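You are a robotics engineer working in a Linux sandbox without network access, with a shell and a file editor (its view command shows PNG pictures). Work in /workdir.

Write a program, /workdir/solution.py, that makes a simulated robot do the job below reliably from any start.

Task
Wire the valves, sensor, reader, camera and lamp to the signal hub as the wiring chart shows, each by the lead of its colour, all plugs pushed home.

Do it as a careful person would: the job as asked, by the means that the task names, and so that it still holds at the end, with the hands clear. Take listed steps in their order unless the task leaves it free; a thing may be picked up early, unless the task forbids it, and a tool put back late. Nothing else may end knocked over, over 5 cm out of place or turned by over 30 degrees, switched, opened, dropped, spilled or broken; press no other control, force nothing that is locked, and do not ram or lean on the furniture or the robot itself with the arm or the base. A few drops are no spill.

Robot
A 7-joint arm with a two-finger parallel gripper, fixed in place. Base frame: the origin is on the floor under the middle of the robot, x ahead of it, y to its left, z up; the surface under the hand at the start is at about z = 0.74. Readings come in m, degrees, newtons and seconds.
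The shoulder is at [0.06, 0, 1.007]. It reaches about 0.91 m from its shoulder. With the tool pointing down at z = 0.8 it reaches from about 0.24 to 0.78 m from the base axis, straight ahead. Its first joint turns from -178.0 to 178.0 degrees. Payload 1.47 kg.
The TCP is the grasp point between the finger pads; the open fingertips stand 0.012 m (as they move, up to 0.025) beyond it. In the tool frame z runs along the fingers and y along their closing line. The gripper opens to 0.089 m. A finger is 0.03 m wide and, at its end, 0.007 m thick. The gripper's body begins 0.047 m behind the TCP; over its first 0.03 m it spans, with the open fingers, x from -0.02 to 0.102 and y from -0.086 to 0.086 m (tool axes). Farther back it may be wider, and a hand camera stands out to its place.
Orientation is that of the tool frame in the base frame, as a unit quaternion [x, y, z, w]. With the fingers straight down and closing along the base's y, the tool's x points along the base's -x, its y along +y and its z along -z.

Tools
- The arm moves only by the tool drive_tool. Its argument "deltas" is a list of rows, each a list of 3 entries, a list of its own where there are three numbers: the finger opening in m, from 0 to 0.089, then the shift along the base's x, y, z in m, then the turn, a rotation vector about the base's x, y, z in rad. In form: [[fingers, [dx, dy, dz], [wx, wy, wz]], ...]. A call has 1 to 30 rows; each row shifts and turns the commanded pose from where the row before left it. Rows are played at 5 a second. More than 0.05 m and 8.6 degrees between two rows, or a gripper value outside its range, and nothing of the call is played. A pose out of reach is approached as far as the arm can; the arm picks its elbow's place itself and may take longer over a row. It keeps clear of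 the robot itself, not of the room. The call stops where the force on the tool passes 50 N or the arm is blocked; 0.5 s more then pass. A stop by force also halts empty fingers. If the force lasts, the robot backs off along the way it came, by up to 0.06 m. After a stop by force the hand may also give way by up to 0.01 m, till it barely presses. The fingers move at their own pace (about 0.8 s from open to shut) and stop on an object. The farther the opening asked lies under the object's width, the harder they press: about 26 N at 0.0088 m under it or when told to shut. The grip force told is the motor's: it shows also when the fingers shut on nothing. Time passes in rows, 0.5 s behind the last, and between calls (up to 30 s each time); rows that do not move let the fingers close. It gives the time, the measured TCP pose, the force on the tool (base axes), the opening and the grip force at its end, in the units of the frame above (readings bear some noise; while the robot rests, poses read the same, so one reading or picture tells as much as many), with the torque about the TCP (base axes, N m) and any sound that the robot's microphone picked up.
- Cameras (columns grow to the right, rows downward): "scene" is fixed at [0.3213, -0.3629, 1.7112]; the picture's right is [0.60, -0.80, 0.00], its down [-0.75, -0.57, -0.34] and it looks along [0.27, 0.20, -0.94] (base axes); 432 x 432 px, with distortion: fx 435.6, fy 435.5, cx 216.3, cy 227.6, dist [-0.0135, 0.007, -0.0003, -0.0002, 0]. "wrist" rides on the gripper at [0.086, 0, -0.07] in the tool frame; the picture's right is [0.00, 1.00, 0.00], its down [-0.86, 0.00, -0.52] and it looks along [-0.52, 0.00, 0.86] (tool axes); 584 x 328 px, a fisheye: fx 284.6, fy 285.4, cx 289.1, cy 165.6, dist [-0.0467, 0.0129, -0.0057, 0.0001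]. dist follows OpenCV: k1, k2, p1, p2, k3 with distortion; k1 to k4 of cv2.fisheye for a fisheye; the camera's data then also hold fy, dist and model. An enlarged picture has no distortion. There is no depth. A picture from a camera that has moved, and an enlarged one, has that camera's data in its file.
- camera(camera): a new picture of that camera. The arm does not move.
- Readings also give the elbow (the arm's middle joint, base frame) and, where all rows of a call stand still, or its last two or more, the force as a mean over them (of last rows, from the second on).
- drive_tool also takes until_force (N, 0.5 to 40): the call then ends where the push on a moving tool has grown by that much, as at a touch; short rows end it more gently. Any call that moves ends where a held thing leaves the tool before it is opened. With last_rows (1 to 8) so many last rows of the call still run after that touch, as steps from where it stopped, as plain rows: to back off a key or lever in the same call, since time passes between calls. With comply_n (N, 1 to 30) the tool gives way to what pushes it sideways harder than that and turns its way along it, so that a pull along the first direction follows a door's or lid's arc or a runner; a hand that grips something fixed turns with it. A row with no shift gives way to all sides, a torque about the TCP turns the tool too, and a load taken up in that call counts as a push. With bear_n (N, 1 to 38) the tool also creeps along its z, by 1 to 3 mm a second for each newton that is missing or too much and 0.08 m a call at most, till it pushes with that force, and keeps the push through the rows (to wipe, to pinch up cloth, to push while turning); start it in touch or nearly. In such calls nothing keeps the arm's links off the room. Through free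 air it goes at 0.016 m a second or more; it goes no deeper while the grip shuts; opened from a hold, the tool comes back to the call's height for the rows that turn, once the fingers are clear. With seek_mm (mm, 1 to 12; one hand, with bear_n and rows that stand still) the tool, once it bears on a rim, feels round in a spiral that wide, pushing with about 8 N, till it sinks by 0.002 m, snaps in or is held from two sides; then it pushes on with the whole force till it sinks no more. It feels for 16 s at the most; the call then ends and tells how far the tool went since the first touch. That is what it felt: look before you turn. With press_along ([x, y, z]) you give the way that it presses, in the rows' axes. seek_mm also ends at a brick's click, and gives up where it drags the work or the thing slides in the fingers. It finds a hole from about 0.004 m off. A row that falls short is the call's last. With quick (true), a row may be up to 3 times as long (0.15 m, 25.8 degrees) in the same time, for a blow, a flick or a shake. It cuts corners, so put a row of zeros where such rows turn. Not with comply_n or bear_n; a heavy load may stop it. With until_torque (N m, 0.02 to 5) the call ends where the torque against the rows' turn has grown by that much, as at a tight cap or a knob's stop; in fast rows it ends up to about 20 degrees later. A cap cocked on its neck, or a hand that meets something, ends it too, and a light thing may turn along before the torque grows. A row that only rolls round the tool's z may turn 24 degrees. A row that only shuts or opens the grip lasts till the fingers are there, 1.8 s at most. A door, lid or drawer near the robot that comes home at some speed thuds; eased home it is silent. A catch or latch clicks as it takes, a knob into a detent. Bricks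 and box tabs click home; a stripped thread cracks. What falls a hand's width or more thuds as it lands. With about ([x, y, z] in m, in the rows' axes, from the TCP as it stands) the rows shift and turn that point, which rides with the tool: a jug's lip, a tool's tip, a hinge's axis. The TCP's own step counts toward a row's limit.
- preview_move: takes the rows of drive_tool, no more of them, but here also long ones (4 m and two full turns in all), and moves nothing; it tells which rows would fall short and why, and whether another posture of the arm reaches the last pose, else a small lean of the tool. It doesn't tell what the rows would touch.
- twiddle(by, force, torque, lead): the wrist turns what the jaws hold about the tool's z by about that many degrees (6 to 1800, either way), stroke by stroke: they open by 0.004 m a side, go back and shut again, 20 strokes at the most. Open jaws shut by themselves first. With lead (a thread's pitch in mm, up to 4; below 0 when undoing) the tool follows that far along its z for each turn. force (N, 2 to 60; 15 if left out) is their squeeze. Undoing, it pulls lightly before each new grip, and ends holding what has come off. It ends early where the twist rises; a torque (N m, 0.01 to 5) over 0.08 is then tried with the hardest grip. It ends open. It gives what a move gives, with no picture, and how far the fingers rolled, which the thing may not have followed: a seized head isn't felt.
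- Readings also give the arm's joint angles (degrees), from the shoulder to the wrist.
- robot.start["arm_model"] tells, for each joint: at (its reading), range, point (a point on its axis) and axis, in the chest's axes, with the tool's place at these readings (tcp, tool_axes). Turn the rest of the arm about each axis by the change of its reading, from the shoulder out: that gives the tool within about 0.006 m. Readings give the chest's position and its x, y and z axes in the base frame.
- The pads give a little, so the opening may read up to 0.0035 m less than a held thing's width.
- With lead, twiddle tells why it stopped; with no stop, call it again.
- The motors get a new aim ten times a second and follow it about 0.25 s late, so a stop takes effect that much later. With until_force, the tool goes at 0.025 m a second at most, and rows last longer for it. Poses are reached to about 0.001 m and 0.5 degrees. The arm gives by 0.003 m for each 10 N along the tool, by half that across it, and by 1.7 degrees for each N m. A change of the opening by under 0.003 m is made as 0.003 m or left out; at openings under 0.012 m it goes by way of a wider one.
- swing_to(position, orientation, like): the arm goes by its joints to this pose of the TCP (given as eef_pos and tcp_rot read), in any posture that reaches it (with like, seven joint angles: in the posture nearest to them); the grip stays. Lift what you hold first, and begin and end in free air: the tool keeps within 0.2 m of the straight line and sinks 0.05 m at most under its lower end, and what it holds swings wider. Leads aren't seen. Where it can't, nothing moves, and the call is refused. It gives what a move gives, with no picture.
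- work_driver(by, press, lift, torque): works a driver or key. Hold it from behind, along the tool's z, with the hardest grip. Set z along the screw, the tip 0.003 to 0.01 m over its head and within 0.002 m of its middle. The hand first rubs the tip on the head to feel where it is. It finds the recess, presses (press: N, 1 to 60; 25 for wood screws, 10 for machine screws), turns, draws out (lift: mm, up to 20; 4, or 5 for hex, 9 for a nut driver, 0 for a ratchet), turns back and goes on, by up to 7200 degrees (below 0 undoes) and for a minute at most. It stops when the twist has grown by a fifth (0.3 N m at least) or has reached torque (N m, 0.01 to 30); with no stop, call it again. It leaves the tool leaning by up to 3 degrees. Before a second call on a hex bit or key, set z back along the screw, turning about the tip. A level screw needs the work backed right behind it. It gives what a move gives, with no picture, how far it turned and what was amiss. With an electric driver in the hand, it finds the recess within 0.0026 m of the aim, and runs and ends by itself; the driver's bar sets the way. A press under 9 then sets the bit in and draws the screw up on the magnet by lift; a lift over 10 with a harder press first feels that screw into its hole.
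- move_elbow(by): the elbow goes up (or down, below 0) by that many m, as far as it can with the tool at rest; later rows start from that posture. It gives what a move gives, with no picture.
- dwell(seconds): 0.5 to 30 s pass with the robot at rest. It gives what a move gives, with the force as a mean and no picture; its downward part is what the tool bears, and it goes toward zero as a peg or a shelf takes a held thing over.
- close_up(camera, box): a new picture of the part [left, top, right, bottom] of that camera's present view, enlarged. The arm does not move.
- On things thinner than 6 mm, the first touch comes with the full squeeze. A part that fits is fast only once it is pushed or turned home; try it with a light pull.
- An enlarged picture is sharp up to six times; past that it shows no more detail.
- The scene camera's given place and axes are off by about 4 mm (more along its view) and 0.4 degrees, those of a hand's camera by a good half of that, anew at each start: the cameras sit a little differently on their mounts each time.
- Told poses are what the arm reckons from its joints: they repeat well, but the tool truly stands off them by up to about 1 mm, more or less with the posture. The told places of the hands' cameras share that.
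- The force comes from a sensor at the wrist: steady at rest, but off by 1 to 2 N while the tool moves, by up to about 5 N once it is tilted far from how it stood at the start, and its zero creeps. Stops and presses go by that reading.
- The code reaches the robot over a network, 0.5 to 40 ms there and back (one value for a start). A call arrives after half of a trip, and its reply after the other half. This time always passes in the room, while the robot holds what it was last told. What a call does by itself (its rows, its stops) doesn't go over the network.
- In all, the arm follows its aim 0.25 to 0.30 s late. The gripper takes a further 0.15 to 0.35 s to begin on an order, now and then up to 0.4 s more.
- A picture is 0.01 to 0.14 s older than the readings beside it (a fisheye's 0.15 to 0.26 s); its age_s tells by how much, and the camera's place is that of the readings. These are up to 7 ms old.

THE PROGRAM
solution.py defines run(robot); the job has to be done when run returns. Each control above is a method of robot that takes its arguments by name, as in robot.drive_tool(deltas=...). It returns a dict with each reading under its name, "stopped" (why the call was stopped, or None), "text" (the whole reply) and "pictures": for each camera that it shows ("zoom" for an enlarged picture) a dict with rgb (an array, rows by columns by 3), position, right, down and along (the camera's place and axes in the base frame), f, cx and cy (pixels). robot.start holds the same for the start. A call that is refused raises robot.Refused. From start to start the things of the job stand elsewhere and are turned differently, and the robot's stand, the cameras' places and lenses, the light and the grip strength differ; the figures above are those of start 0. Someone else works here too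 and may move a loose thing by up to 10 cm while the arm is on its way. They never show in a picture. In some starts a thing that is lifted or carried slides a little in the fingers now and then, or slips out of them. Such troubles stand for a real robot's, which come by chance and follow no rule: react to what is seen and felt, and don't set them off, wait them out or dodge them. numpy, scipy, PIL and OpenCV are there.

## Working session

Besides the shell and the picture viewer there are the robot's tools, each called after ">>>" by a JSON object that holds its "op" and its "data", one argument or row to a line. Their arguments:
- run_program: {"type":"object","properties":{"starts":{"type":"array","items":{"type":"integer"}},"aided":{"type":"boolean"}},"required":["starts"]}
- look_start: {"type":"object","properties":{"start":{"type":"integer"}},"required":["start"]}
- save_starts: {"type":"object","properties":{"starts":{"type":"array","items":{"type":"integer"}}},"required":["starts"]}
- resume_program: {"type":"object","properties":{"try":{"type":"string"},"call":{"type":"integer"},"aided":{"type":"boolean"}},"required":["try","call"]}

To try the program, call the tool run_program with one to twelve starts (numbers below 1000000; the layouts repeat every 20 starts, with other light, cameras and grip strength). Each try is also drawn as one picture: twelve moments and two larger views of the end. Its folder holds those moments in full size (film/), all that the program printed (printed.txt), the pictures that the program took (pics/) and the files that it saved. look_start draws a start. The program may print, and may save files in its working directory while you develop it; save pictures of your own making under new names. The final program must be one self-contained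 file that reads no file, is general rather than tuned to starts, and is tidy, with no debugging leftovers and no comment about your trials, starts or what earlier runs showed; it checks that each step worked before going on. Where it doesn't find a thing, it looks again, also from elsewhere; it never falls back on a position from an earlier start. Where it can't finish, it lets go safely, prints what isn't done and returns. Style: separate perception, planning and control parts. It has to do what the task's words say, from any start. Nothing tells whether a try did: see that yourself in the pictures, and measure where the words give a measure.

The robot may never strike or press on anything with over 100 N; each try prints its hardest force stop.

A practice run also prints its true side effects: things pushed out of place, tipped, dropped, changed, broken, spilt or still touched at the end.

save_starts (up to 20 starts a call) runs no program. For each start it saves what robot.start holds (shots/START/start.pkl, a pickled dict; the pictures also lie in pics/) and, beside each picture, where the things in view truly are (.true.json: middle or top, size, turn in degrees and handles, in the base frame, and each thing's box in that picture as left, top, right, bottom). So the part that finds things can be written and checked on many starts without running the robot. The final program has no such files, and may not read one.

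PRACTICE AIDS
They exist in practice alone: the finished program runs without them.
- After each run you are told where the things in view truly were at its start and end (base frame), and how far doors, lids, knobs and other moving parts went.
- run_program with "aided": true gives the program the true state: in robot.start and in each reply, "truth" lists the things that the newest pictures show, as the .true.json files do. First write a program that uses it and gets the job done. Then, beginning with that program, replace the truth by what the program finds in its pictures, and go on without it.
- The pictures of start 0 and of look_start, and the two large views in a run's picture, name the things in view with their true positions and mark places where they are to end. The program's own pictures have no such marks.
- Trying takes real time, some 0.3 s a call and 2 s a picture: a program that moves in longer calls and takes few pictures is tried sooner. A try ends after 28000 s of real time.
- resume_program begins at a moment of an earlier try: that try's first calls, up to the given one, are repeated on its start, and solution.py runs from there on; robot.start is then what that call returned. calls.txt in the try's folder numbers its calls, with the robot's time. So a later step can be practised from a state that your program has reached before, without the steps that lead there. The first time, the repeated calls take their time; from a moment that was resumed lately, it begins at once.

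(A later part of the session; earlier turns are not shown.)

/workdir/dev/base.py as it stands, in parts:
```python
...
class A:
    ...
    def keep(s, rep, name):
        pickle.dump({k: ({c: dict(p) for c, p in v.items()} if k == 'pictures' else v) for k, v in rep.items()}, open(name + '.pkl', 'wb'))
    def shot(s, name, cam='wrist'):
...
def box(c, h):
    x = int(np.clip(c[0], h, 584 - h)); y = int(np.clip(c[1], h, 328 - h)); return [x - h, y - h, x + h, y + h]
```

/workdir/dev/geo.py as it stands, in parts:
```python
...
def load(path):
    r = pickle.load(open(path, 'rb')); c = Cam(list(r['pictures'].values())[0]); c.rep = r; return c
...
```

View /workdir/dev/a.png

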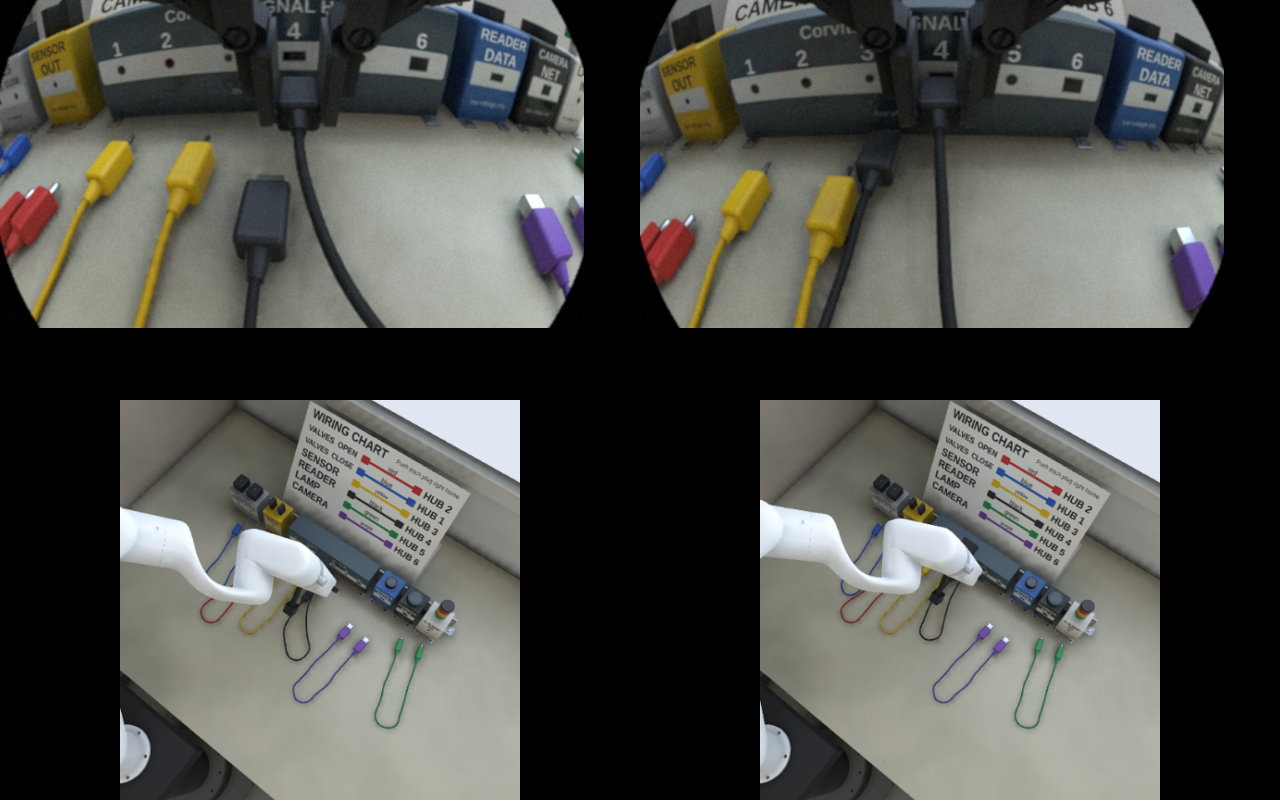

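```bash
mkdir -p /workdir/src; cd /workdir/src; cat > 00_head.py <<'EOF'
"""Wire the devices on the rail to the signal hub as the wiring chart shows.

Perception   finds the sockets, calibrates the hand camera on them, reads the chart and fits a
             model of a plug to its outline, on the table and between the fingers.
Planning     picks the order of the leads, a grip that is clear of everything, and the arm's posture.
Control      moves the hand, takes a plug and pushes it home by force.
The job at the end of the file ties the three together and checks each step.

Lengths are in metres, angles in degrees. Poses are 4 x 4 matrices. A plug's frame lies in the middle
of its body's front face and a socket's frame in the middle of its mouth; both have x along the
way in and z up.
"""
import itertools
from dataclasses import dataclass, field

import cv2
import numpy as np
from scipy import ndimage
from scipy.optimize import least_squares, linear_sum_assignment
from scipy.spatial.transform import Rotation

# ======================================================================================
# The parts
# ======================================================================================

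TABLE_GUESS = 0.74
SOCKET_HEIGHT = 0.040
HUB_PITCH = 0.040
HUB_SOCKETS = 6
HOUSING_HEIGHT = 0.082

BODY_LENGTH = 0.032
BODY_HEIGHT = 0.015
BODY_ROUNDING = 0.0029
BOOT_LENGTH = 0.011
BOOT_RADII = (0.0048, 0.0029)
CORD_RADIUS = 0.002

FINGER_REACH = 0.0245
FINGER_HALF_WIDTH = 0.015
WIDE_OPEN = 0.089

HUES = {"red": 357.0, "yellow": 48.0, "green": 138.0, "blue": 221.0, "purple": 268.0}
COLOURS = (*HUES, "black")


@dataclass(frozen=True)
class PlugKind:
    """A kind of plug: the mouth of its socket, the width of its body, the length of its tip."""
    mouth: tuple
    width: float
    tip: float
    keyed: bool


PLUG_KINDS = (
    PlugKind((0.0065, 0.0065), 0.015, 0.0095, False),
    PlugKind((0.0045, 0.0045), 0.015, 0.0140, False),
    PlugKind((0.0134, 0.0057), 0.019, 0.0090, True),
    PlugKind((0.0131, 0.0092), 0.019, 0.0130, True),
)


@dataclass(eq=False)
class Socket:
    pose: np.ndarray
    kind: PlugKind
    name: str = "a socket"
    filled: bool = False


@dataclass(eq=False)
class Lead:
    """A row of the chart. Its sockets are listed from left to right."""
    colour: str
    sockets: list
    last_seen: list = field(default_factory=list)

    @property
    def kind(self):
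        return self.sockets[0].kind

    @property
    def open_sockets(self):
        return [socket for socket in self.sockets if not socket.filled]


@dataclass
class Rail:
    """The row of housings. Its frame lies in their common front face, at the middle of the hub."""
    pose: np.ndarray
    hub: list
    devices: list

    @property
    def sockets(self):
        return self.hub + self.devices

    @property
    def table(self):
        return self.pose[2, 3] - SOCKET_HEIGHT

    @property
    def yaw(self):
        return yaw_of(self.pose)

    def along(self, pose):
        """How far to the left of the hub's middle a pose lies."""
        return (invert(self.pose) @ pose)[1, 3]


class Trouble(Exception):
    """A step did not work."""


# ======================================================================================
# Geometry
# ======================================================================================

def frame(position=(0.0, 0.0, 0.0), rotation=np.eye(3)):
    pose = np.eye(4)
    pose[:3, :3], pose[:3, 3] = rotation, position
    return pose


def shift(x=0.0, y=0.0, z=0.0):
    return frame((x, y, z))


def turn(axis, degrees):
    return frame(rotation=Rotation.from_euler(axis, degrees, degrees=True).as_matrix())


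def nudge(vector):
    """The pose of a shift and a rotation vector in radians."""
    return frame(vector[:3], cv2.Rodrigues(np.array(vector[3:], float))[0])


def invert(pose):
    return frame(-pose[:3, :3].T @ pose[:3, 3], pose[:3, :3].T)


def apply(pose, points):
    return np.asarray(points, float) @ pose[:3, :3].T + pose[:3, 3]


def rotation_between(start, end):
    """The rotation vector, in base axes and radians, that turns one pose into the other."""
    return Rotation.from_matrix(end[:3, :3] @ start[:3, :3].T).as_rotvec()


def distance(a, b):
    return float(np.linalg.norm(a[:3, 3] - b[:3, 3]))


def yaw_of(pose):
    return float(np.degrees(np.arctan2(pose[1, 0], pose[0, 0])))


def level(position, yaw):
    return frame(position) @ turn("z", yaw)


def leaning(lean):
    """The tool in a level frame: fingers down, camera behind, the wrist leaning back."""
    return turn("y", 180.0 - lean)


def lean_of(tool):
    return float(np.degrees(np.arctan2(tool[2, 0], -tool[2, 2])))


def grid(*axes):
    return np.stack(np.meshgrid(*axes, indexing="ij"), -1).reshape(-1, len(axes))


EOF
cat > 10_view.py <<'EOF'
# ======================================================================================
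# Perception: pictures
# ======================================================================================

class View:
    """A picture and the camera that took it. mount_error corrects the camera's told pose."""

    def __init__(self, picture, mount_error=np.zeros(6), balance=np.ones(3)):
        self.rgb = picture["rgb"].astype(np.float32) * np.float32(balance)
        axes = np.array([picture["right"], picture["down"], picture["along"]], float).T
        self.told = frame(picture["position"], Rotation.from_matrix(axes).as_matrix())
        self.pose = self.told @ nudge(mount_error)
        self.focal = np.array([picture["f"], picture.get("fy", picture["f"])], float)
        self.centre = np.array([picture["cx"], picture["cy"]], float)
        self.fisheye = np.array(picture["dist"], float) if picture.get("model") == "fisheye" else None
        self.size = np.array(self.rgb.shape[1::-1])

    def project(self, points, pose=None):
        pose = self.pose if pose is None else pose
        local = (np.asarray(points, float) - pose[:3, 3]) @ pose[:3, :3]
        if self.fisheye is None:
            return local[..., :2] / np.maximum(local[..., 2:], 1e-6) * self.focal + self.centre
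        radius = np.hypot(local[..., 0], local[..., 1]) + 1e-12
        angle = np.arctan2(radius, local[..., 2])
        bent = angle * np.polyval([*self.fisheye[::-1], 1.0], np.minimum(angle, 1.3) ** 2)
        return local[..., :2] * (bent / radius)[..., None] * self.focal + self.centre

    def shows(self, pixels, margin=1.0):
        inside = ((pixels >= margin) & (pixels <= self.size - 1 - margin)).all(-1)
        if self.fisheye is not None:
            inside &= np.linalg.norm((pixels - self.centre) / self.focal, axis=-1) < 0.95
        return inside

    def resample(self, plane, columns, rows):
        """The picture as it would look on the y-z plane of a pose, and which of its pixels are seen."""
        y, z = np.meshgrid(columns, rows)
        pixels = self.project(apply(plane, np.stack([np.zeros_like(y), y, z], -1)))
        return sample(self.rgb, pixels), self.shows(pixels)


def sample(image, pixels):
    pixels = np.asarray(pixels, np.float32)
    return cv2.remap(image, pixels[..., 0], pixels[..., 1], cv2.INTER_LINEAR, borderMode=cv2.BORDER_REPLICATE)


def blur(image, sigma):
    return cv2.GaussianBlur(image, (0, 0), sigma)


def disc(diameter):
    size = int(diameter) | 1
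    return cv2.getStructuringElement(cv2.MORPH_ELLIPSE, (size, size))


def ramp(value, low, high):
    return np.clip((value - low) / (high - low), 0.0, 1.0).astype(np.float32)


def hue_likeness(rgb):
    """For each bright colour, how much each pixel looks like it, from 0 to 1."""
    hue, saturation, value = cv2.split(cv2.cvtColor(np.float32(rgb) / 255, cv2.COLOR_RGB2HSV))
    vivid = ramp(saturation * value / (value + 0.04), 0.24, 0.40)
    return {name: vivid * ramp(np.abs((hue - centre + 180) % 360 - 180), 28.0, 18.0)
            for name, centre in HUES.items()}


def colour_likeness(rgb, span):
    """hue_likeness plus black: dark against what lies within span pixels, and cooler than a shadow."""
    likeness = hue_likeness(rgb)
    grey = rgb.mean(-1)
    window = np.ones((int(span) | 1,) * 2, np.uint8)
    ground = cv2.morphologyEx(blur(grey, 1.0), cv2.MORPH_CLOSE, window)
    cool = (rgb[..., 2] - rgb[..., 0]) / (grey + 10)
    dark = ramp(grey / (ground + 1) - 1.2 * np.clip(cool, -0.1, 0.2), 0.62, 0.42)
    likeness["black"] = dark * (1 - np.max(list(likeness.values()), axis=0))
    return likeness


EOF
cat > 20_rail.py <<'EOF'
# ======================================================================================
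# Perception: the sockets and the camera's mount
# ======================================================================================

def spot_contrast(grey, reach_across, reach_up):
    """How much darker each pixel is than the darkest place on a ring around it (a logarithm)."""
    grey = np.log(grey + 8.0)
    ring = [np.roll(grey, (round(j * reach_up), round(i * reach_across)), (0, 1))
            for i, j in itertools.product((-1, -0.5, 0, 0.5, 1), repeat=2) if max(abs(i), abs(j)) == 1]
    return np.min(ring, axis=0) - grey


def find_hub(view):
    """The rough frame of the hub: an even row of dark spots at the height of the sockets."""
    step = 0.001
    across, ahead = np.arange(0.5, -0.5, -step), np.arange(0.7, 0.12, -step)
    heading = np.degrees(np.arctan2(view.pose[1, 2], view.pose[0, 2]))
    offsets = (np.arange(HUB_SOCKETS) - (HUB_SOCKETS - 1) / 2) * HUB_PITCH / step
    best_score, best = 0.22, None
    for yaw in heading + np.arange(-15, 15.1, 1.0):
        plane = level([*view.pose[:2, 3], TABLE_GUESS + SOCKET_HEIGHT], yaw)
        rgb, seen = view.resample(plane @ turn("y", 90), across, ahead)
        contrast = spot_contrast(blur(rgb.mean(-1), 1.0), 11, 10) * seen
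        contrast = np.clip(cv2.dilate(contrast, np.ones((3, 5), np.uint8)), -0.6, 0.6)
        spots = np.array([np.roll(contrast, -round(offset), 1) for offset in offsets])
        score = (spots.mean(0) + spots.min(0)) / 2
        if score.max() > best_score:
            row, column = ndimage.center_of_mass(largest_blob(score > 0.9 * score.max()))
            best_score, best = score.max(), plane @ shift(ahead[0] - row * step, across[0] - column * step)
    return best


def largest_blob(mask):
    labels, _ = ndimage.label(mask)
    return labels == 1 + np.argmax(np.bincount(labels.ravel())[1:])


def measure_mouth(view, guess, slack=0.004):
    """The pose and size of the dark mouth of a socket, in the plane of the guess, or None."""
    step = 0.00015
    across, up = np.arange(0.009 + slack, -0.009 - slack, -step), np.arange(0.0065 + slack, -0.0065 - slack, -step)
    rgb, seen = view.resample(guess, across, up)
    if not seen.all():
        return None
    grey = blur(rgb.mean(-1), 1.0)
    pale = np.percentile(grey[np.abs(up) < 0.007][:, np.abs(across) < 0.009], 85)
    for share in (0.60, 0.68, 0.50):
        labels, _ = ndimage.label(grey < share * pale)
        rim = set(np.concatenate([labels[0], labels[-1], labels[:, 0], labels[:, -1]]))
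        for index in np.argsort(-np.bincount(labels.ravel()))[:6]:
            if index == 0 or index in rim:
                continue
            blob = ndimage.binary_fill_holes(labels == index)
            rows, columns = np.nonzero(blob)
            size = np.array([np.ptp(columns) + 1, np.ptp(rows) + 1]) * step
            place = np.array([across[0] - columns.mean() * step, up[0] - rows.mean() * step])
            solid = blob.sum() * step ** 2 / size.prod() > 0.68
            if solid and (np.abs(place) < slack).all() and misfit(size, kind_of(size)) < 0.002:
                return guess @ shift(0.0, *place), size
    return None


def misfit(size, kind):
    return float(np.linalg.norm(np.subtract(size, kind.mouth)))


def kind_of(size):
    return min(PLUG_KINDS, key=lambda kind: misfit(size, kind))


def scan_face(view, face, span=0.22):
    """The mouths that a view shows along the line of sockets, as (pose, size)."""
    step = 0.0005
    middle = (invert(face) @ view.pose)[1, 3]
    across, up = np.arange(middle + span, middle - span, -step), np.arange(0.012, -0.012, -step)
    rgb, seen = view.resample(face, across, up)
    contrast = spot_contrast(blur(rgb.mean(-1), 1.2), 20, 13) * seen
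    score = contrast[np.abs(up) < 0.003].max(0)
    labels, count = ndimage.label(score > 0.25)
    places = ndimage.mean(across, labels, range(1, count + 1))
    mouths = [measure_mouth(view, face @ shift(y=place), 0.005) for place in places]
    return [mouth for mouth in mouths if mouth is not None]


def adjust_bundle(views, sightings, face, places):
    """The camera's mount error, the face's frame and the sockets' places along it that explain
    the sightings (view number, socket number, pixel) best. Each view's told pose may be a little off."""
    count = len(places)

    def unpack(values):
        ahead, up, yaw = values[6:9]
        moved = face @ nudge([ahead, 0, up, 0, 0, yaw])
        return values[:6], moved, values[9:9 + count], values[9 + count:].reshape(-1, 6)

    def residuals(values):
        mount, moved, along, slips = unpack(values)
        points = apply(moved, np.outer(along, [0, 1, 0]))
        pixels = [view.project(points, view.told @ nudge(mount + slip)) for view, slip in zip(views, slips)]
        misses = [(pixels[i][j] - pixel) / 0.2 for i, j, pixel in sightings]
        return np.concatenate([*misses, (slips / np.repeat([0.0003, 0.0006], 3)).ravel(),
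                               mount / np.repeat([0.004, 0.008], 3), (along - places) / 0.05])

    start = np.concatenate([np.zeros(9), places, np.zeros(6 * len(views))])
    result = least_squares(residuals, start, x_scale=0.001, loss="soft_l1", f_scale=2.0, max_nfev=40)
    return unpack(result.x)[:3]


def calibrate(views, face, places):
    """Measure the mouths near their places in all views, and correct the views, the face and the places.
    Gives the mount error, the face, the places and the kinds of the sockets."""
    for slack in (0.008, 0.003):
        sightings, sizes = [], [[] for _ in places]
        for (i, view), (j, place) in itertools.product(enumerate(views), enumerate(places)):
            mouth = measure_mouth(view, face @ shift(y=place), slack)
            if mouth is not None:
                sightings.append((i, j, view.project(mouth[0][:3, 3])))
                sizes[j].append(mouth[1])
        if len({i for i, _, _ in sightings}) < 4:
            raise Trouble("too few pictures show the sockets")
        mount, face, places = adjust_bundle(views, sightings, face, np.array(places))
        for view in views:
            view.pose = view.told @ nudge(mount)
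    kinds = [kind_of(np.median(seen, axis=0)) if seen else None for seen in sizes]
    return mount, face, places, kinds


def white_balance(view, face):
    """Gains that make the pale band around the hub's sockets neutral."""
    rgb, _ = view.resample(face, np.arange(-2, 3) * HUB_PITCH, np.linspace(-0.005, 0.005, 9))
    band = np.median(rgb.reshape(-1, 3), axis=0)
    return band.mean() / band


EOF
cat > 30_chart.py <<'EOF'
# ======================================================================================
# Perception: the chart
# ======================================================================================

CHART_STEP = 0.0006
CHART_LEAN = 20.0
LABEL_STEP = 0.0004


def read_chart(view, rail):
    """The chart's rows as (colour, pictures of the words on the left, picture of the number on the right)."""
    plane = rail.pose @ shift(0.09, 0.0, 0.04) @ turn("y", CHART_LEAN)
    rgb, seen = view.resample(plane, np.arange(0.23, -0.23, -CHART_STEP), np.arange(0.28, -0.04, -CHART_STEP))
    paper = cv2.morphologyEx(blur(rgb.mean(-1), 1.0), cv2.MORPH_CLOSE, np.ones((41, 41), np.uint8))
    ink = np.clip(1 - rgb.min(-1) / (paper + 1), 0, 1) * seen
    labels, _ = ndimage.label(ink > 0.42)
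    marks = [(columns.start, columns.stop, rows.start, rows.stop) for rows, columns in ndimage.find_objects(labels)]
    solid = cv2.morphologyEx(np.uint8(labels > 0), cv2.MORPH_OPEN, disc(0.008 / CHART_STEP))
    hues = hue_likeness(rgb)
    rows = []
    for left, right, top, bottom in sorted(marks, key=lambda mark: mark[2]):
        blocks, count = ndimage.label(solid[top:bottom, left:right])
        if count != 2 or not 0.08 < (right - left) * CHART_STEP < 0.22 or (bottom - top) * CHART_STEP > 0.035:
            continue
        shares = {name: hues[name][top:bottom, left:right][blocks > 0].mean() for name in HUES}
        colour = max(shares, key=shares.get) if max(shares.values()) > 0.4 else "black"
        middle = top + np.nonzero(blocks)[0].mean()
        letters = [mark for mark in marks
                   if mark[2] < middle < mark[3] and 0.007 < (mark[3] - mark[2]) * CHART_STEP < 0.028]
        device = words_beside(letters, left, -1)
        hub = words_beside(letters, right, 1)
        if device and len(hub) == 2:
            rows.append((colour, [cut_out(ink, word) for word in device], cut_out(ink, hub[-1])))
    return rows


def words_beside(letters, edge, direction):
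    """The boxes of the words that run on from a column, to the left (-1) or to the right (1)."""
    near, far = (0, 1) if direction > 0 else (1, 0)
    words = []
    for letter in sorted(letters, key=lambda mark: direction * mark[near]):
        gap, height = direction * (letter[near] - edge), letter[3] - letter[2]
        if direction * (letter[far] - edge) <= 0:
            continue
        if words and gap > 1.2 * height:
            break
        if not words or gap > 0.36 * height:
            words.append([])
        words[-1].append(letter)
        edge = letter[far]
    return [(min(m[0] for m in word), max(m[1] for m in word), min(m[2] for m in word), max(m[3] for m in word))
            for word in words]


def cut_out(ink, box, margin=2):
    return ink[max(box[2] - margin, 0):box[3] + margin, max(box[0] - margin, 0):box[1] + margin]


def label_above(views, socket):
    """The lettering above a socket, from the view that faces it best."""
    def offset(view):
        local = (invert(socket.pose) @ view.pose)[:3, 3]
        return np.hypot(local[1], 0.5 * local[2]) - 0.2 * local[0]

    view = min(views, key=offset)
    rgb, _ = view.resample(socket.pose, np.arange(0.056, -0.056, -LABEL_STEP), np.arange(0.041, 0.007, -LABEL_STEP))
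    return rgb.max(-1) if rgb.std(-1).mean() < 1 else rgb.mean(-1)


def word_match(word, label, reach):
    """How well a word of the chart shows in a label, at most reach from its middle, light or dark."""
    best = 0.0
    for height, squeeze in itertools.product(np.arange(0.008, 0.0145, 0.0008), np.arange(0.76, 1.3, 0.04)):
        rows = round(height / LABEL_STEP)
        columns = round(rows * squeeze * word.shape[1] / word.shape[0])
        if columns < label.shape[1]:
            pattern = cv2.resize(word, (columns, rows), interpolation=cv2.INTER_AREA)
            match = np.abs(cv2.matchTemplate(label, pattern, cv2.TM_CCOEFF_NORMED))
            offsets = np.abs(np.arange(match.shape[1]) - (match.shape[1] - 1) / 2) * LABEL_STEP
            best = max(best, match[:, offsets <= reach].max())
    return best


def match_chart(rows, rail, views):
    """The leads: each row's words and number are looked up in the lettering above the sockets."""
    labels = {socket: label_above(views, socket) for socket in rail.sockets}
    names = np.array([[np.mean([word_match(word, labels[socket], 0.026) for word in words])
                       for socket in rail.devices] for _, words, _ in rows])
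    numbers = np.array([[word_match(number, labels[socket], 0.005) for socket in rail.hub] for _, _, number in rows])
    (_, devices), (_, ports) = (linear_sum_assignment(match, maximize=True) for match in (names, numbers))
    leads = []
    for i, (colour, _, _) in enumerate(rows):
        device, port = rail.devices[devices[i]], rail.hub[ports[i]]
        if min(names[i, devices[i]], numbers[i, ports[i]]) < 0.45 or device.kind != port.kind:
            raise Trouble(f"the chart's {colour} row matches no pair of sockets")
        device.name = f"the {colour} lead's device"
        leads.append(Lead(colour, sorted([device, port], key=lambda socket: -rail.along(socket.pose))))
    return leads


EOF
cd /workdir; cat > dev/t1.py <<'EOF'
import sys,time,pickle,glob
src=''.join(open(f).read() for f in sorted(glob.glob('/workdir/src/[0-3]*.py'))); exec(src)
np.set_printoptions(precision=3, suppress=True, linewidth=180)
def V(p): return View(list(pickle.load(open(p,'rb'))['pictures'].values())[0])
D='/workdir/runs/005_start0/'
for n in [D+'c1w.pkl',D+'c1.pkl',D+'c2w.pkl','/workdir/runs/002_start0/mid.pkl','/workdir/runs/002_start0/top.pkl']:
    t=time.time(); h=find_hub(V(n)); print(n,None if h is None else (h[:3,3],yaw_of(h)),time.time()-t)
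face=find_hub(V(D+'c1.pkl'))
views=[V(D+f'c{k}.pkl') for k in range(6)]
t=time.time(); m,face,pl,kinds=calibrate(views,face,(2.5-np.arange(6))*.04); print(m*1e3,face[:3,3],yaw_of(face),pl,[PLUG_KINDS.index(k) for k in kinds],time.time()-t)
for n in ('e0','e1'):
    v=V(D+n+'.pkl'); v.pose=v.told@nudge(m); print([((invert(face)@p)[:3,3]*1e3,s*1e3) for p,s in scan_face(v,face)])
print(white_balance(views[3],face))
EOF
python3 dev/t1.py
```

```text
/workdir/runs/005_start0/c1w.pkl (array([ 0.714, -0.096,  0.78 ]), 0.2544181148885167) 8.617225408554077
/workdir/runs/005_start0/c1.pkl (array([ 0.715, -0.095,  0.78 ]), -0.7478567869055189) 6.23244309425354
/workdir/runs/005_start0/c2w.pkl (array([ 0.72 , -0.095,  0.78 ]), -0.9162140391663962) 8.77546238899231
/workdir/runs/002_start0/mid.pkl (array([ 0.72 , -0.094,  0.78 ]), -1.2763204057307818) 9.411673069000244
/workdir/runs/002_start0/top.pkl None 8.699816942214966
[ 1.409 -2.31  -3.06   3.887  2.7   -2.246] [ 0.709 -0.095  0.78 ] 0.12307481702044326 [ 0.102  0.062  0.022 -0.018 -0.058 -0.098] [0, 0, 1, 2, 0, 3] 2.142204999923706
[(array([  0.   , 299.452,  -0.009]), array([6.6 , 6.45])), (array([ -0.   , 255.466,  -0.052]), array([6.75, 6.6 ])), (array([  0.   , 180.469,  -0.066]), array([4.5 , 4.35])), (array([ -0.   , 102.48 ,  -0.095]), array([6.6 , 6.45]))]
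[(array([  0.   , -97.804,   0.053]), array([13.05,  9.15])), (array([   0.   , -167.749,   -0.105]), array([13.5,  5.7])), (array([   0.   , -235.724,   -0.107]), array([13.2 ,  9.15])), (array([   0.   , -303.671,   -0.138]), array([6.75, 6.6 ]))]
[0.992 0.976 1.034]
```

```bash
cd /workdir; ls; ls src dev runs; cat src/00_head.py src/10_view.py
```

```text
dev
pics
runs
shots
solution.py
src
start0
dev:
a.png
b.png
ba.py
base.py
fitplug.py
geo.py
kin.py
plugfit.pkl
sc0.png
sc1.png
sc2.png
sc3.png
sc4.png
t1.py

runs:
002_start0
003_start0
004_start0
005_start0
006_start0
007_start0
008_start0

src:
00_head.py
10_view.py
20_rail.py
30_chart.py
"""Wire the devices on the rail to the signal hub as the wiring chart shows.

Perception   finds the sockets, calibrates the hand camera on them, reads the chart and fits a
             model of a plug to its outline, on the table and between the fingers.
Planning     picks the order of the leads, a grip that is clear of everything, and the arm's posture.
Control      moves the hand, takes a plug and pushes it home by force.
The job at the end of the file ties the three together and checks each step.

Lengths are in metres, angles in degrees. Poses are 4 x 4 matrices. A plug's frame lies in the middle
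of its body's front face and a socket's frame in the middle of its mouth; both have x along the
way in and z up.
"""
import itertools
from dataclasses import dataclass, field

import cv2
import numpy as np
from scipy import ndimage
from scipy.optimize import least_squares, linear_sum_assignment
from scipy.spatial.transform import Rotation

# ======================================================================================
# The parts
# ======================================================================================

TABLE_GUESS = 0.74
SOCKET_HEIGHT = 0.040
HUB_PITCH = 0.040
HUB_SOCKETS = 6
HOUSING_HEIGHT = 0.082

BODY_LENGTH = 0.032
BODY_HEIGHT = 0.015
BODY_ROUNDING = 0.0029
BOOT_LENGTH = 0.011
BOOT_RADII = (0.0048, 0.0029)
CORD_RADIUS = 0.002

FINGER_REACH = 0.0245
FINGER_HALF_WIDTH = 0.015
WIDE_OPEN = 0.089

HUES = {"red": 357.0, "yellow": 48.0, "green": 138.0, "blue": 221.0, "purple": 268.0}
COLOURS = (*HUES, "black")


@dataclass(frozen=True)
class PlugKind:
    """A kind of plug: the mouth of its socket, the width of its body, the length of its tip."""
    mouth: tuple
    width: float
    tip: float
    keyed: bool


PLUG_KINDS = (
    PlugKind((0.0065, 0.0065), 0.015, 0.0095, False),
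    PlugKind((0.0045, 0.0045), 0.015, 0.0140, False),
    PlugKind((0.0134, 0.0057), 0.019, 0.0090, True),
    PlugKind((0.0131, 0.0092), 0.019, 0.0130, True),
)


@dataclass(eq=False)
class Socket:
    pose: np.ndarray
    kind: PlugKind
    name: str = "a socket"
    filled: bool = False


@dataclass(eq=False)
class Lead:
    """A row of the chart. Its sockets are listed from left to right."""
    colour: str
    sockets: list
    last_seen: list = field(default_factory=list)

    @property
    def kind(self):
        return self.sockets[0].kind

    @property
    def open_sockets(self):
        return [socket for socket in self.sockets if not socket.filled]


@dataclass
class Rail:
    """The row of housings. Its frame lies in their common front face, at the middle of the hub."""
    pose: np.ndarray
    hub: list
    devices: list

    @property
    def sockets(self):
        return self.hub + self.devices

    @property
    def table(self):
        return self.pose[2, 3] - SOCKET_HEIGHT

    @property
    def yaw(self):
        return yaw_of(self.pose)

    def along(self, pose):
        """How far to the left of the hub's middle a pose lies."""
        return (invert(self.pose) @ pose)[1, 3]


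class Trouble(Exception):
    """A step did not work."""


# ======================================================================================
# Geometry
# ======================================================================================

def frame(position=(0.0, 0.0, 0.0), rotation=np.eye(3)):
    pose = np.eye(4)
    pose[:3, :3], pose[:3, 3] = rotation, position
    return pose


def shift(x=0.0, y=0.0, z=0.0):
    return frame((x, y, z))


def turn(axis, degrees):
    return frame(rotation=Rotation.from_euler(axis, degrees, degrees=True).as_matrix())


def nudge(vector):
    """The pose of a shift and a rotation vector in radians."""
    return frame(vector[:3], cv2.Rodrigues(np.array(vector[3:], float))[0])


def invert(pose):
    return frame(-pose[:3, :3].T @ pose[:3, 3], pose[:3, :3].T)


def apply(pose, points):
    return np.asarray(points, float) @ pose[:3, :3].T + pose[:3, 3]


def rotation_between(start, end):
    """The rotation vector, in base axes and radians, that turns one pose into the other."""
    return Rotation.from_matrix(end[:3, :3] @ start[:3, :3].T).as_rotvec()


def distance(a, b):
    return float(np.linalg.norm(a[:3, 3] - b[:3, 3]))


def yaw_of(pose):
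    return float(np.degrees(np.arctan2(pose[1, 0], pose[0, 0])))


def level(position, yaw):
    return frame(position) @ turn("z", yaw)


def leaning(lean):
    """The tool in a level frame: fingers down, camera behind, the wrist leaning back."""
    return turn("y", 180.0 - lean)


def lean_of(tool):
    return float(np.degrees(np.arctan2(tool[2, 0], -tool[2, 2])))


def grid(*axes):
    return np.stack(np.meshgrid(*axes, indexing="ij"), -1).reshape(-1, len(axes))


# ======================================================================================
# Perception: pictures
# ======================================================================================

class View:
    """A picture and the camera that took it. mount_error corrects the camera's told pose."""

    def __init__(self, picture, mount_error=np.zeros(6), balance=np.ones(3)):
        self.rgb = picture["rgb"].astype(np.float32) * np.float32(balance)
        axes = np.array([picture["right"], picture["down"], picture["along"]], float).T
        self.told = frame(picture["position"], Rotation.from_matrix(axes).as_matrix())
        self.pose = self.told @ nudge(mount_error)
        self.focal = np.array([picture["f"], picture.get("fy", picture["f"])], float)
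        self.centre = np.array([picture["cx"], picture["cy"]], float)
        self.fisheye = np.array(picture["dist"], float) if picture.get("model") == "fisheye" else None
        self.size = np.array(self.rgb.shape[1::-1])

    def project(self, points, pose=None):
        pose = self.pose if pose is None else pose
        local = (np.asarray(points, float) - pose[:3, 3]) @ pose[:3, :3]
        if self.fisheye is None:
            return local[..., :2] / np.maximum(local[..., 2:], 1e-6) * self.focal + self.centre
        radius = np.hypot(local[..., 0], local[..., 1]) + 1e-12
        angle = np.arctan2(radius, local[..., 2])
        bent = angle * np.polyval([*self.fisheye[::-1], 1.0], np.minimum(angle, 1.3) ** 2)
        return local[..., :2] * (bent / radius)[..., None] * self.focal + self.centre

    def shows(self, pixels, margin=1.0):
        inside = ((pixels >= margin) & (pixels <= self.size - 1 - margin)).all(-1)
        if self.fisheye is not None:
            inside &= np.linalg.norm((pixels - self.centre) / self.focal, axis=-1) < 0.95
        return inside

    def resample(self, plane, columns, rows):
        """The picture as it would look on the y-z plane of a pose, and which of its pixels are seen."""
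        y, z = np.meshgrid(columns, rows)
        pixels = self.project(apply(plane, np.stack([np.zeros_like(y), y, z], -1)))
        return sample(self.rgb, pixels), self.shows(pixels)


def sample(image, pixels):
    pixels = np.asarray(pixels, np.float32)
    return cv2.remap(image, pixels[..., 0], pixels[..., 1], cv2.INTER_LINEAR, borderMode=cv2.BORDER_REPLICATE)


def blur(image, sigma):
    return cv2.GaussianBlur(image, (0, 0), sigma)


def disc(diameter):
    size = int(diameter) | 1
    return cv2.getStructuringElement(cv2.MORPH_ELLIPSE, (size, size))


def ramp(value, low, high):
    return np.clip((value - low) / (high - low), 0.0, 1.0).astype(np.float32)


def hue_likeness(rgb):
    """For each bright colour, how much each pixel looks like it, from 0 to 1."""
    hue, saturation, value = cv2.split(cv2.cvtColor(np.float32(rgb) / 255, cv2.COLOR_RGB2HSV))
    vivid = ramp(saturation * value / (value + 0.04), 0.24, 0.40)
    return {name: vivid * ramp(np.abs((hue - centre + 180) % 360 - 180), 28.0, 18.0)
            for name, centre in HUES.items()}


def colour_likeness(rgb, span):
    """hue_likeness plus black: dark against what lies within span pixels, and cooler than a shadow."""
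    likeness = hue_likeness(rgb)
    grey = rgb.mean(-1)
    window = np.ones((int(span) | 1,) * 2, np.uint8)
    ground = cv2.morphologyEx(blur(grey, 1.0), cv2.MORPH_CLOSE, window)
    cool = (rgb[..., 2] - rgb[..., 0]) / (grey + 10)
    dark = ramp(grey / (ground + 1) - 1.2 * np.clip(cool, -0.1, 0.2), 0.62, 0.42)
    likeness["black"] = dark * (1 - np.max(list(likeness.values()), axis=0))
    return likeness
```

```bash
cd /workdir; cat src/20_rail.py src/30_chart.py
```

```text
# ======================================================================================
# Perception: the sockets and the camera's mount
# ======================================================================================

def spot_contrast(grey, reach_across, reach_up):
    """How much darker each pixel is than the darkest place on a ring around it (a logarithm)."""
    grey = np.log(grey + 8.0)
    ring = [np.roll(grey, (round(j * reach_up), round(i * reach_across)), (0, 1))
            for i, j in itertools.product((-1, -0.5, 0, 0.5, 1), repeat=2) if max(abs(i), abs(j)) == 1]
    return np.min(ring, axis=0) - grey


def find_hub(view):
    """The rough frame of the hub: an even row of dark spots at the height of the sockets."""
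    step = 0.001
    across, ahead = np.arange(0.5, -0.5, -step), np.arange(0.7, 0.12, -step)
    heading = np.degrees(np.arctan2(view.pose[1, 2], view.pose[0, 2]))
    offsets = (np.arange(HUB_SOCKETS) - (HUB_SOCKETS - 1) / 2) * HUB_PITCH / step
    best_score, best = 0.22, None
    for yaw in heading + np.arange(-15, 15.1, 1.0):
        plane = level([*view.pose[:2, 3], TABLE_GUESS + SOCKET_HEIGHT], yaw)
        rgb, seen = view.resample(plane @ turn("y", 90), across, ahead)
        contrast = spot_contrast(blur(rgb.mean(-1), 1.0), 11, 10) * seen
        contrast = np.clip(cv2.dilate(contrast, np.ones((3, 5), np.uint8)), -0.6, 0.6)
        spots = np.array([np.roll(contrast, -round(offset), 1) for offset in offsets])
        score = (spots.mean(0) + spots.min(0)) / 2
        if score.max() > best_score:
            row, column = ndimage.center_of_mass(largest_blob(score > 0.9 * score.max()))
            best_score, best = score.max(), plane @ shift(ahead[0] - row * step, across[0] - column * step)
    return best


def largest_blob(mask):
    labels, _ = ndimage.label(mask)
    return labels == 1 + np.argmax(np.bincount(labels.ravel())[1:])


def measure_mouth(view, guess, slack=0.004):
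    """The pose and size of the dark mouth of a socket, in the plane of the guess, or None."""
    step = 0.00015
    across, up = np.arange(0.009 + slack, -0.009 - slack, -step), np.arange(0.0065 + slack, -0.0065 - slack, -step)
    rgb, seen = view.resample(guess, across, up)
    if not seen.all():
        return None
    grey = blur(rgb.mean(-1), 1.0)
    pale = np.percentile(grey[np.abs(up) < 0.007][:, np.abs(across) < 0.009], 85)
    for share in (0.60, 0.68, 0.50):
        labels, _ = ndimage.label(grey < share * pale)
        rim = set(np.concatenate([labels[0], labels[-1], labels[:, 0], labels[:, -1]]))
        for index in np.argsort(-np.bincount(labels.ravel()))[:6]:
            if index == 0 or index in rim:
                continue
            blob = ndimage.binary_fill_holes(labels == index)
            rows, columns = np.nonzero(blob)
            size = np.array([np.ptp(columns) + 1, np.ptp(rows) + 1]) * step
            place = np.array([across[0] - columns.mean() * step, up[0] - rows.mean() * step])
            solid = blob.sum() * step ** 2 / size.prod() > 0.68
            if solid and (np.abs(place) < slack).all() and misfit(size, kind_of(size)) < 0.002:
                return guess @ shift(0.0, *place), size
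    return None


def misfit(size, kind):
    return float(np.linalg.norm(np.subtract(size, kind.mouth)))


def kind_of(size):
    return min(PLUG_KINDS, key=lambda kind: misfit(size, kind))


def scan_face(view, face, span=0.22):
    """The mouths that a view shows along the line of sockets, as (pose, size)."""
    step = 0.0005
    middle = (invert(face) @ view.pose)[1, 3]
    across, up = np.arange(middle + span, middle - span, -step), np.arange(0.012, -0.012, -step)
    rgb, seen = view.resample(face, across, up)
    contrast = spot_contrast(blur(rgb.mean(-1), 1.2), 20, 13) * seen
    score = contrast[np.abs(up) < 0.003].max(0)
    labels, count = ndimage.label(score > 0.25)
    places = ndimage.mean(across, labels, range(1, count + 1))
    mouths = [measure_mouth(view, face @ shift(y=place), 0.005) for place in places]
    return [mouth for mouth in mouths if mouth is not None]


def adjust_bundle(views, sightings, face, places):
    """The camera's mount error, the face's frame and the sockets' places along it that explain
    the sightings (view number, socket number, pixel) best. Each view's told pose may be a little off."""
    count = len(places)

    def unpack(values):
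        ahead, up, yaw = values[6:9]
        moved = face @ nudge([ahead, 0, up, 0, 0, yaw])
        return values[:6], moved, values[9:9 + count], values[9 + count:].reshape(-1, 6)

    def residuals(values):
        mount, moved, along, slips = unpack(values)
        points = apply(moved, np.outer(along, [0, 1, 0]))
        pixels = [view.project(points, view.told @ nudge(mount + slip)) for view, slip in zip(views, slips)]
        misses = [(pixels[i][j] - pixel) / 0.2 for i, j, pixel in sightings]
        return np.concatenate([*misses, (slips / np.repeat([0.0003, 0.0006], 3)).ravel(),
                               mount / np.repeat([0.004, 0.008], 3), (along - places) / 0.05])

    start = np.concatenate([np.zeros(9), places, np.zeros(6 * len(views))])
    result = least_squares(residuals, start, x_scale=0.001, loss="soft_l1", f_scale=2.0, max_nfev=40)
    return unpack(result.x)[:3]


def calibrate(views, face, places):
    """Measure the mouths near their places in all views, and correct the views, the face and the places.
    Gives the mount error, the face, the places and the kinds of the sockets."""
    for slack in (0.008, 0.003):
        sightings, sizes = [], [[] for _ in places]
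        for (i, view), (j, place) in itertools.product(enumerate(views), enumerate(places)):
            mouth = measure_mouth(view, face @ shift(y=place), slack)
            if mouth is not None:
                sightings.append((i, j, view.project(mouth[0][:3, 3])))
                sizes[j].append(mouth[1])
        if len({i for i, _, _ in sightings}) < 4:
            raise Trouble("too few pictures show the sockets")
        mount, face, places = adjust_bundle(views, sightings, face, np.array(places))
        for view in views:
            view.pose = view.told @ nudge(mount)
    kinds = [kind_of(np.median(seen, axis=0)) if seen else None for seen in sizes]
    return mount, face, places, kinds


def white_balance(view, face):
    """Gains that make the pale band around the hub's sockets neutral."""
    rgb, _ = view.resample(face, np.arange(-2, 3) * HUB_PITCH, np.linspace(-0.005, 0.005, 9))
    band = np.median(rgb.reshape(-1, 3), axis=0)
    return band.mean() / band


# ======================================================================================
# Perception: the chart
# ======================================================================================

CHART_STEP = 0.0006
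CHART_LEAN = 20.0
LABEL_STEP = 0.0004


def read_chart(view, rail):
    """The chart's rows as (colour, pictures of the words on the left, picture of the number on the right)."""
    plane = rail.pose @ shift(0.09, 0.0, 0.04) @ turn("y", CHART_LEAN)
    rgb, seen = view.resample(plane, np.arange(0.23, -0.23, -CHART_STEP), np.arange(0.28, -0.04, -CHART_STEP))
    paper = cv2.morphologyEx(blur(rgb.mean(-1), 1.0), cv2.MORPH_CLOSE, np.ones((41, 41), np.uint8))
    ink = np.clip(1 - rgb.min(-1) / (paper + 1), 0, 1) * seen
    labels, _ = ndimage.label(ink > 0.42)
    marks = [(columns.start, columns.stop, rows.start, rows.stop) for rows, columns in ndimage.find_objects(labels)]
    solid = cv2.morphologyEx(np.uint8(labels > 0), cv2.MORPH_OPEN, disc(0.008 / CHART_STEP))
    hues = hue_likeness(rgb)
    rows = []
    for left, right, top, bottom in sorted(marks, key=lambda mark: mark[2]):
        blocks, count = ndimage.label(solid[top:bottom, left:right])
        if count != 2 or not 0.08 < (right - left) * CHART_STEP < 0.22 or (bottom - top) * CHART_STEP > 0.035:
            continue
        shares = {name: hues[name][top:bottom, left:right][blocks > 0].mean() for name in HUES}
        colour = max(shares, key=shares.get) if max(shares.values()) > 0.4 else "black"
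        middle = top + np.nonzero(blocks)[0].mean()
        letters = [mark for mark in marks
                   if mark[2] < middle < mark[3] and 0.007 < (mark[3] - mark[2]) * CHART_STEP < 0.028]
        device = words_beside(letters, left, -1)
        hub = words_beside(letters, right, 1)
        if device and len(hub) == 2:
            rows.append((colour, [cut_out(ink, word) for word in device], cut_out(ink, hub[-1])))
    return rows


def words_beside(letters, edge, direction):
    """The boxes of the words that run on from a column, to the left (-1) or to the right (1)."""
    near, far = (0, 1) if direction > 0 else (1, 0)
    words = []
    for letter in sorted(letters, key=lambda mark: direction * mark[near]):
        gap, height = direction * (letter[near] - edge), letter[3] - letter[2]
        if direction * (letter[far] - edge) <= 0:
            continue
        if words and gap > 1.2 * height:
            break
        if not words or gap > 0.36 * height:
            words.append([])
        words[-1].append(letter)
        edge = letter[far]
    return [(min(m[0] for m in word), max(m[1] for m in word), min(m[2] for m in word), max(m[3] for m in word))
            for word in words]


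def cut_out(ink, box, margin=2):
    return ink[max(box[2] - margin, 0):box[3] + margin, max(box[0] - margin, 0):box[1] + margin]


def label_above(views, socket):
    """The lettering above a socket, from the view that faces it best."""
    def offset(view):
        local = (invert(socket.pose) @ view.pose)[:3, 3]
        return np.hypot(local[1], 0.5 * local[2]) - 0.2 * local[0]

    view = min(views, key=offset)
    rgb, _ = view.resample(socket.pose, np.arange(0.056, -0.056, -LABEL_STEP), np.arange(0.041, 0.007, -LABEL_STEP))
    return rgb.max(-1) if rgb.std(-1).mean() < 1 else rgb.mean(-1)


def word_match(word, label, reach):
    """How well a word of the chart shows in a label, at most reach from its middle, light or dark."""
    best = 0.0
    for height, squeeze in itertools.product(np.arange(0.008, 0.0145, 0.0008), np.arange(0.76, 1.3, 0.04)):
        rows = round(height / LABEL_STEP)
        columns = round(rows * squeeze * word.shape[1] / word.shape[0])
        if columns < label.shape[1]:
            pattern = cv2.resize(word, (columns, rows), interpolation=cv2.INTER_AREA)
            match = np.abs(cv2.matchTemplate(label, pattern, cv2.TM_CCOEFF_NORMED))
            offsets = np.abs(np.arange(match.shape[1]) - (match.shape[1] - 1) / 2) * LABEL_STEP
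            best = max(best, match[:, offsets <= reach].max())
    return best


def match_chart(rows, rail, views):
    """The leads: each row's words and number are looked up in the lettering above the sockets."""
    labels = {socket: label_above(views, socket) for socket in rail.sockets}
    names = np.array([[np.mean([word_match(word, labels[socket], 0.026) for word in words])
                       for socket in rail.devices] for _, words, _ in rows])
    numbers = np.array([[word_match(number, labels[socket], 0.005) for socket in rail.hub] for _, _, number in rows])
    (_, devices), (_, ports) = (linear_sum_assignment(match, maximize=True) for match in (names, numbers))
    leads = []
    for i, (colour, _, _) in enumerate(rows):
        device, port = rail.devices[devices[i]], rail.hub[ports[i]]
        if min(names[i, devices[i]], numbers[i, ports[i]]) < 0.45 or device.kind != port.kind:
            raise Trouble(f"the chart's {colour} row matches no pair of sockets")
        device.name = f"the {colour} lead's device"
        leads.append(Lead(colour, sorted([device, port], key=lambda socket: -rail.along(socket.pose))))
    return leads
```

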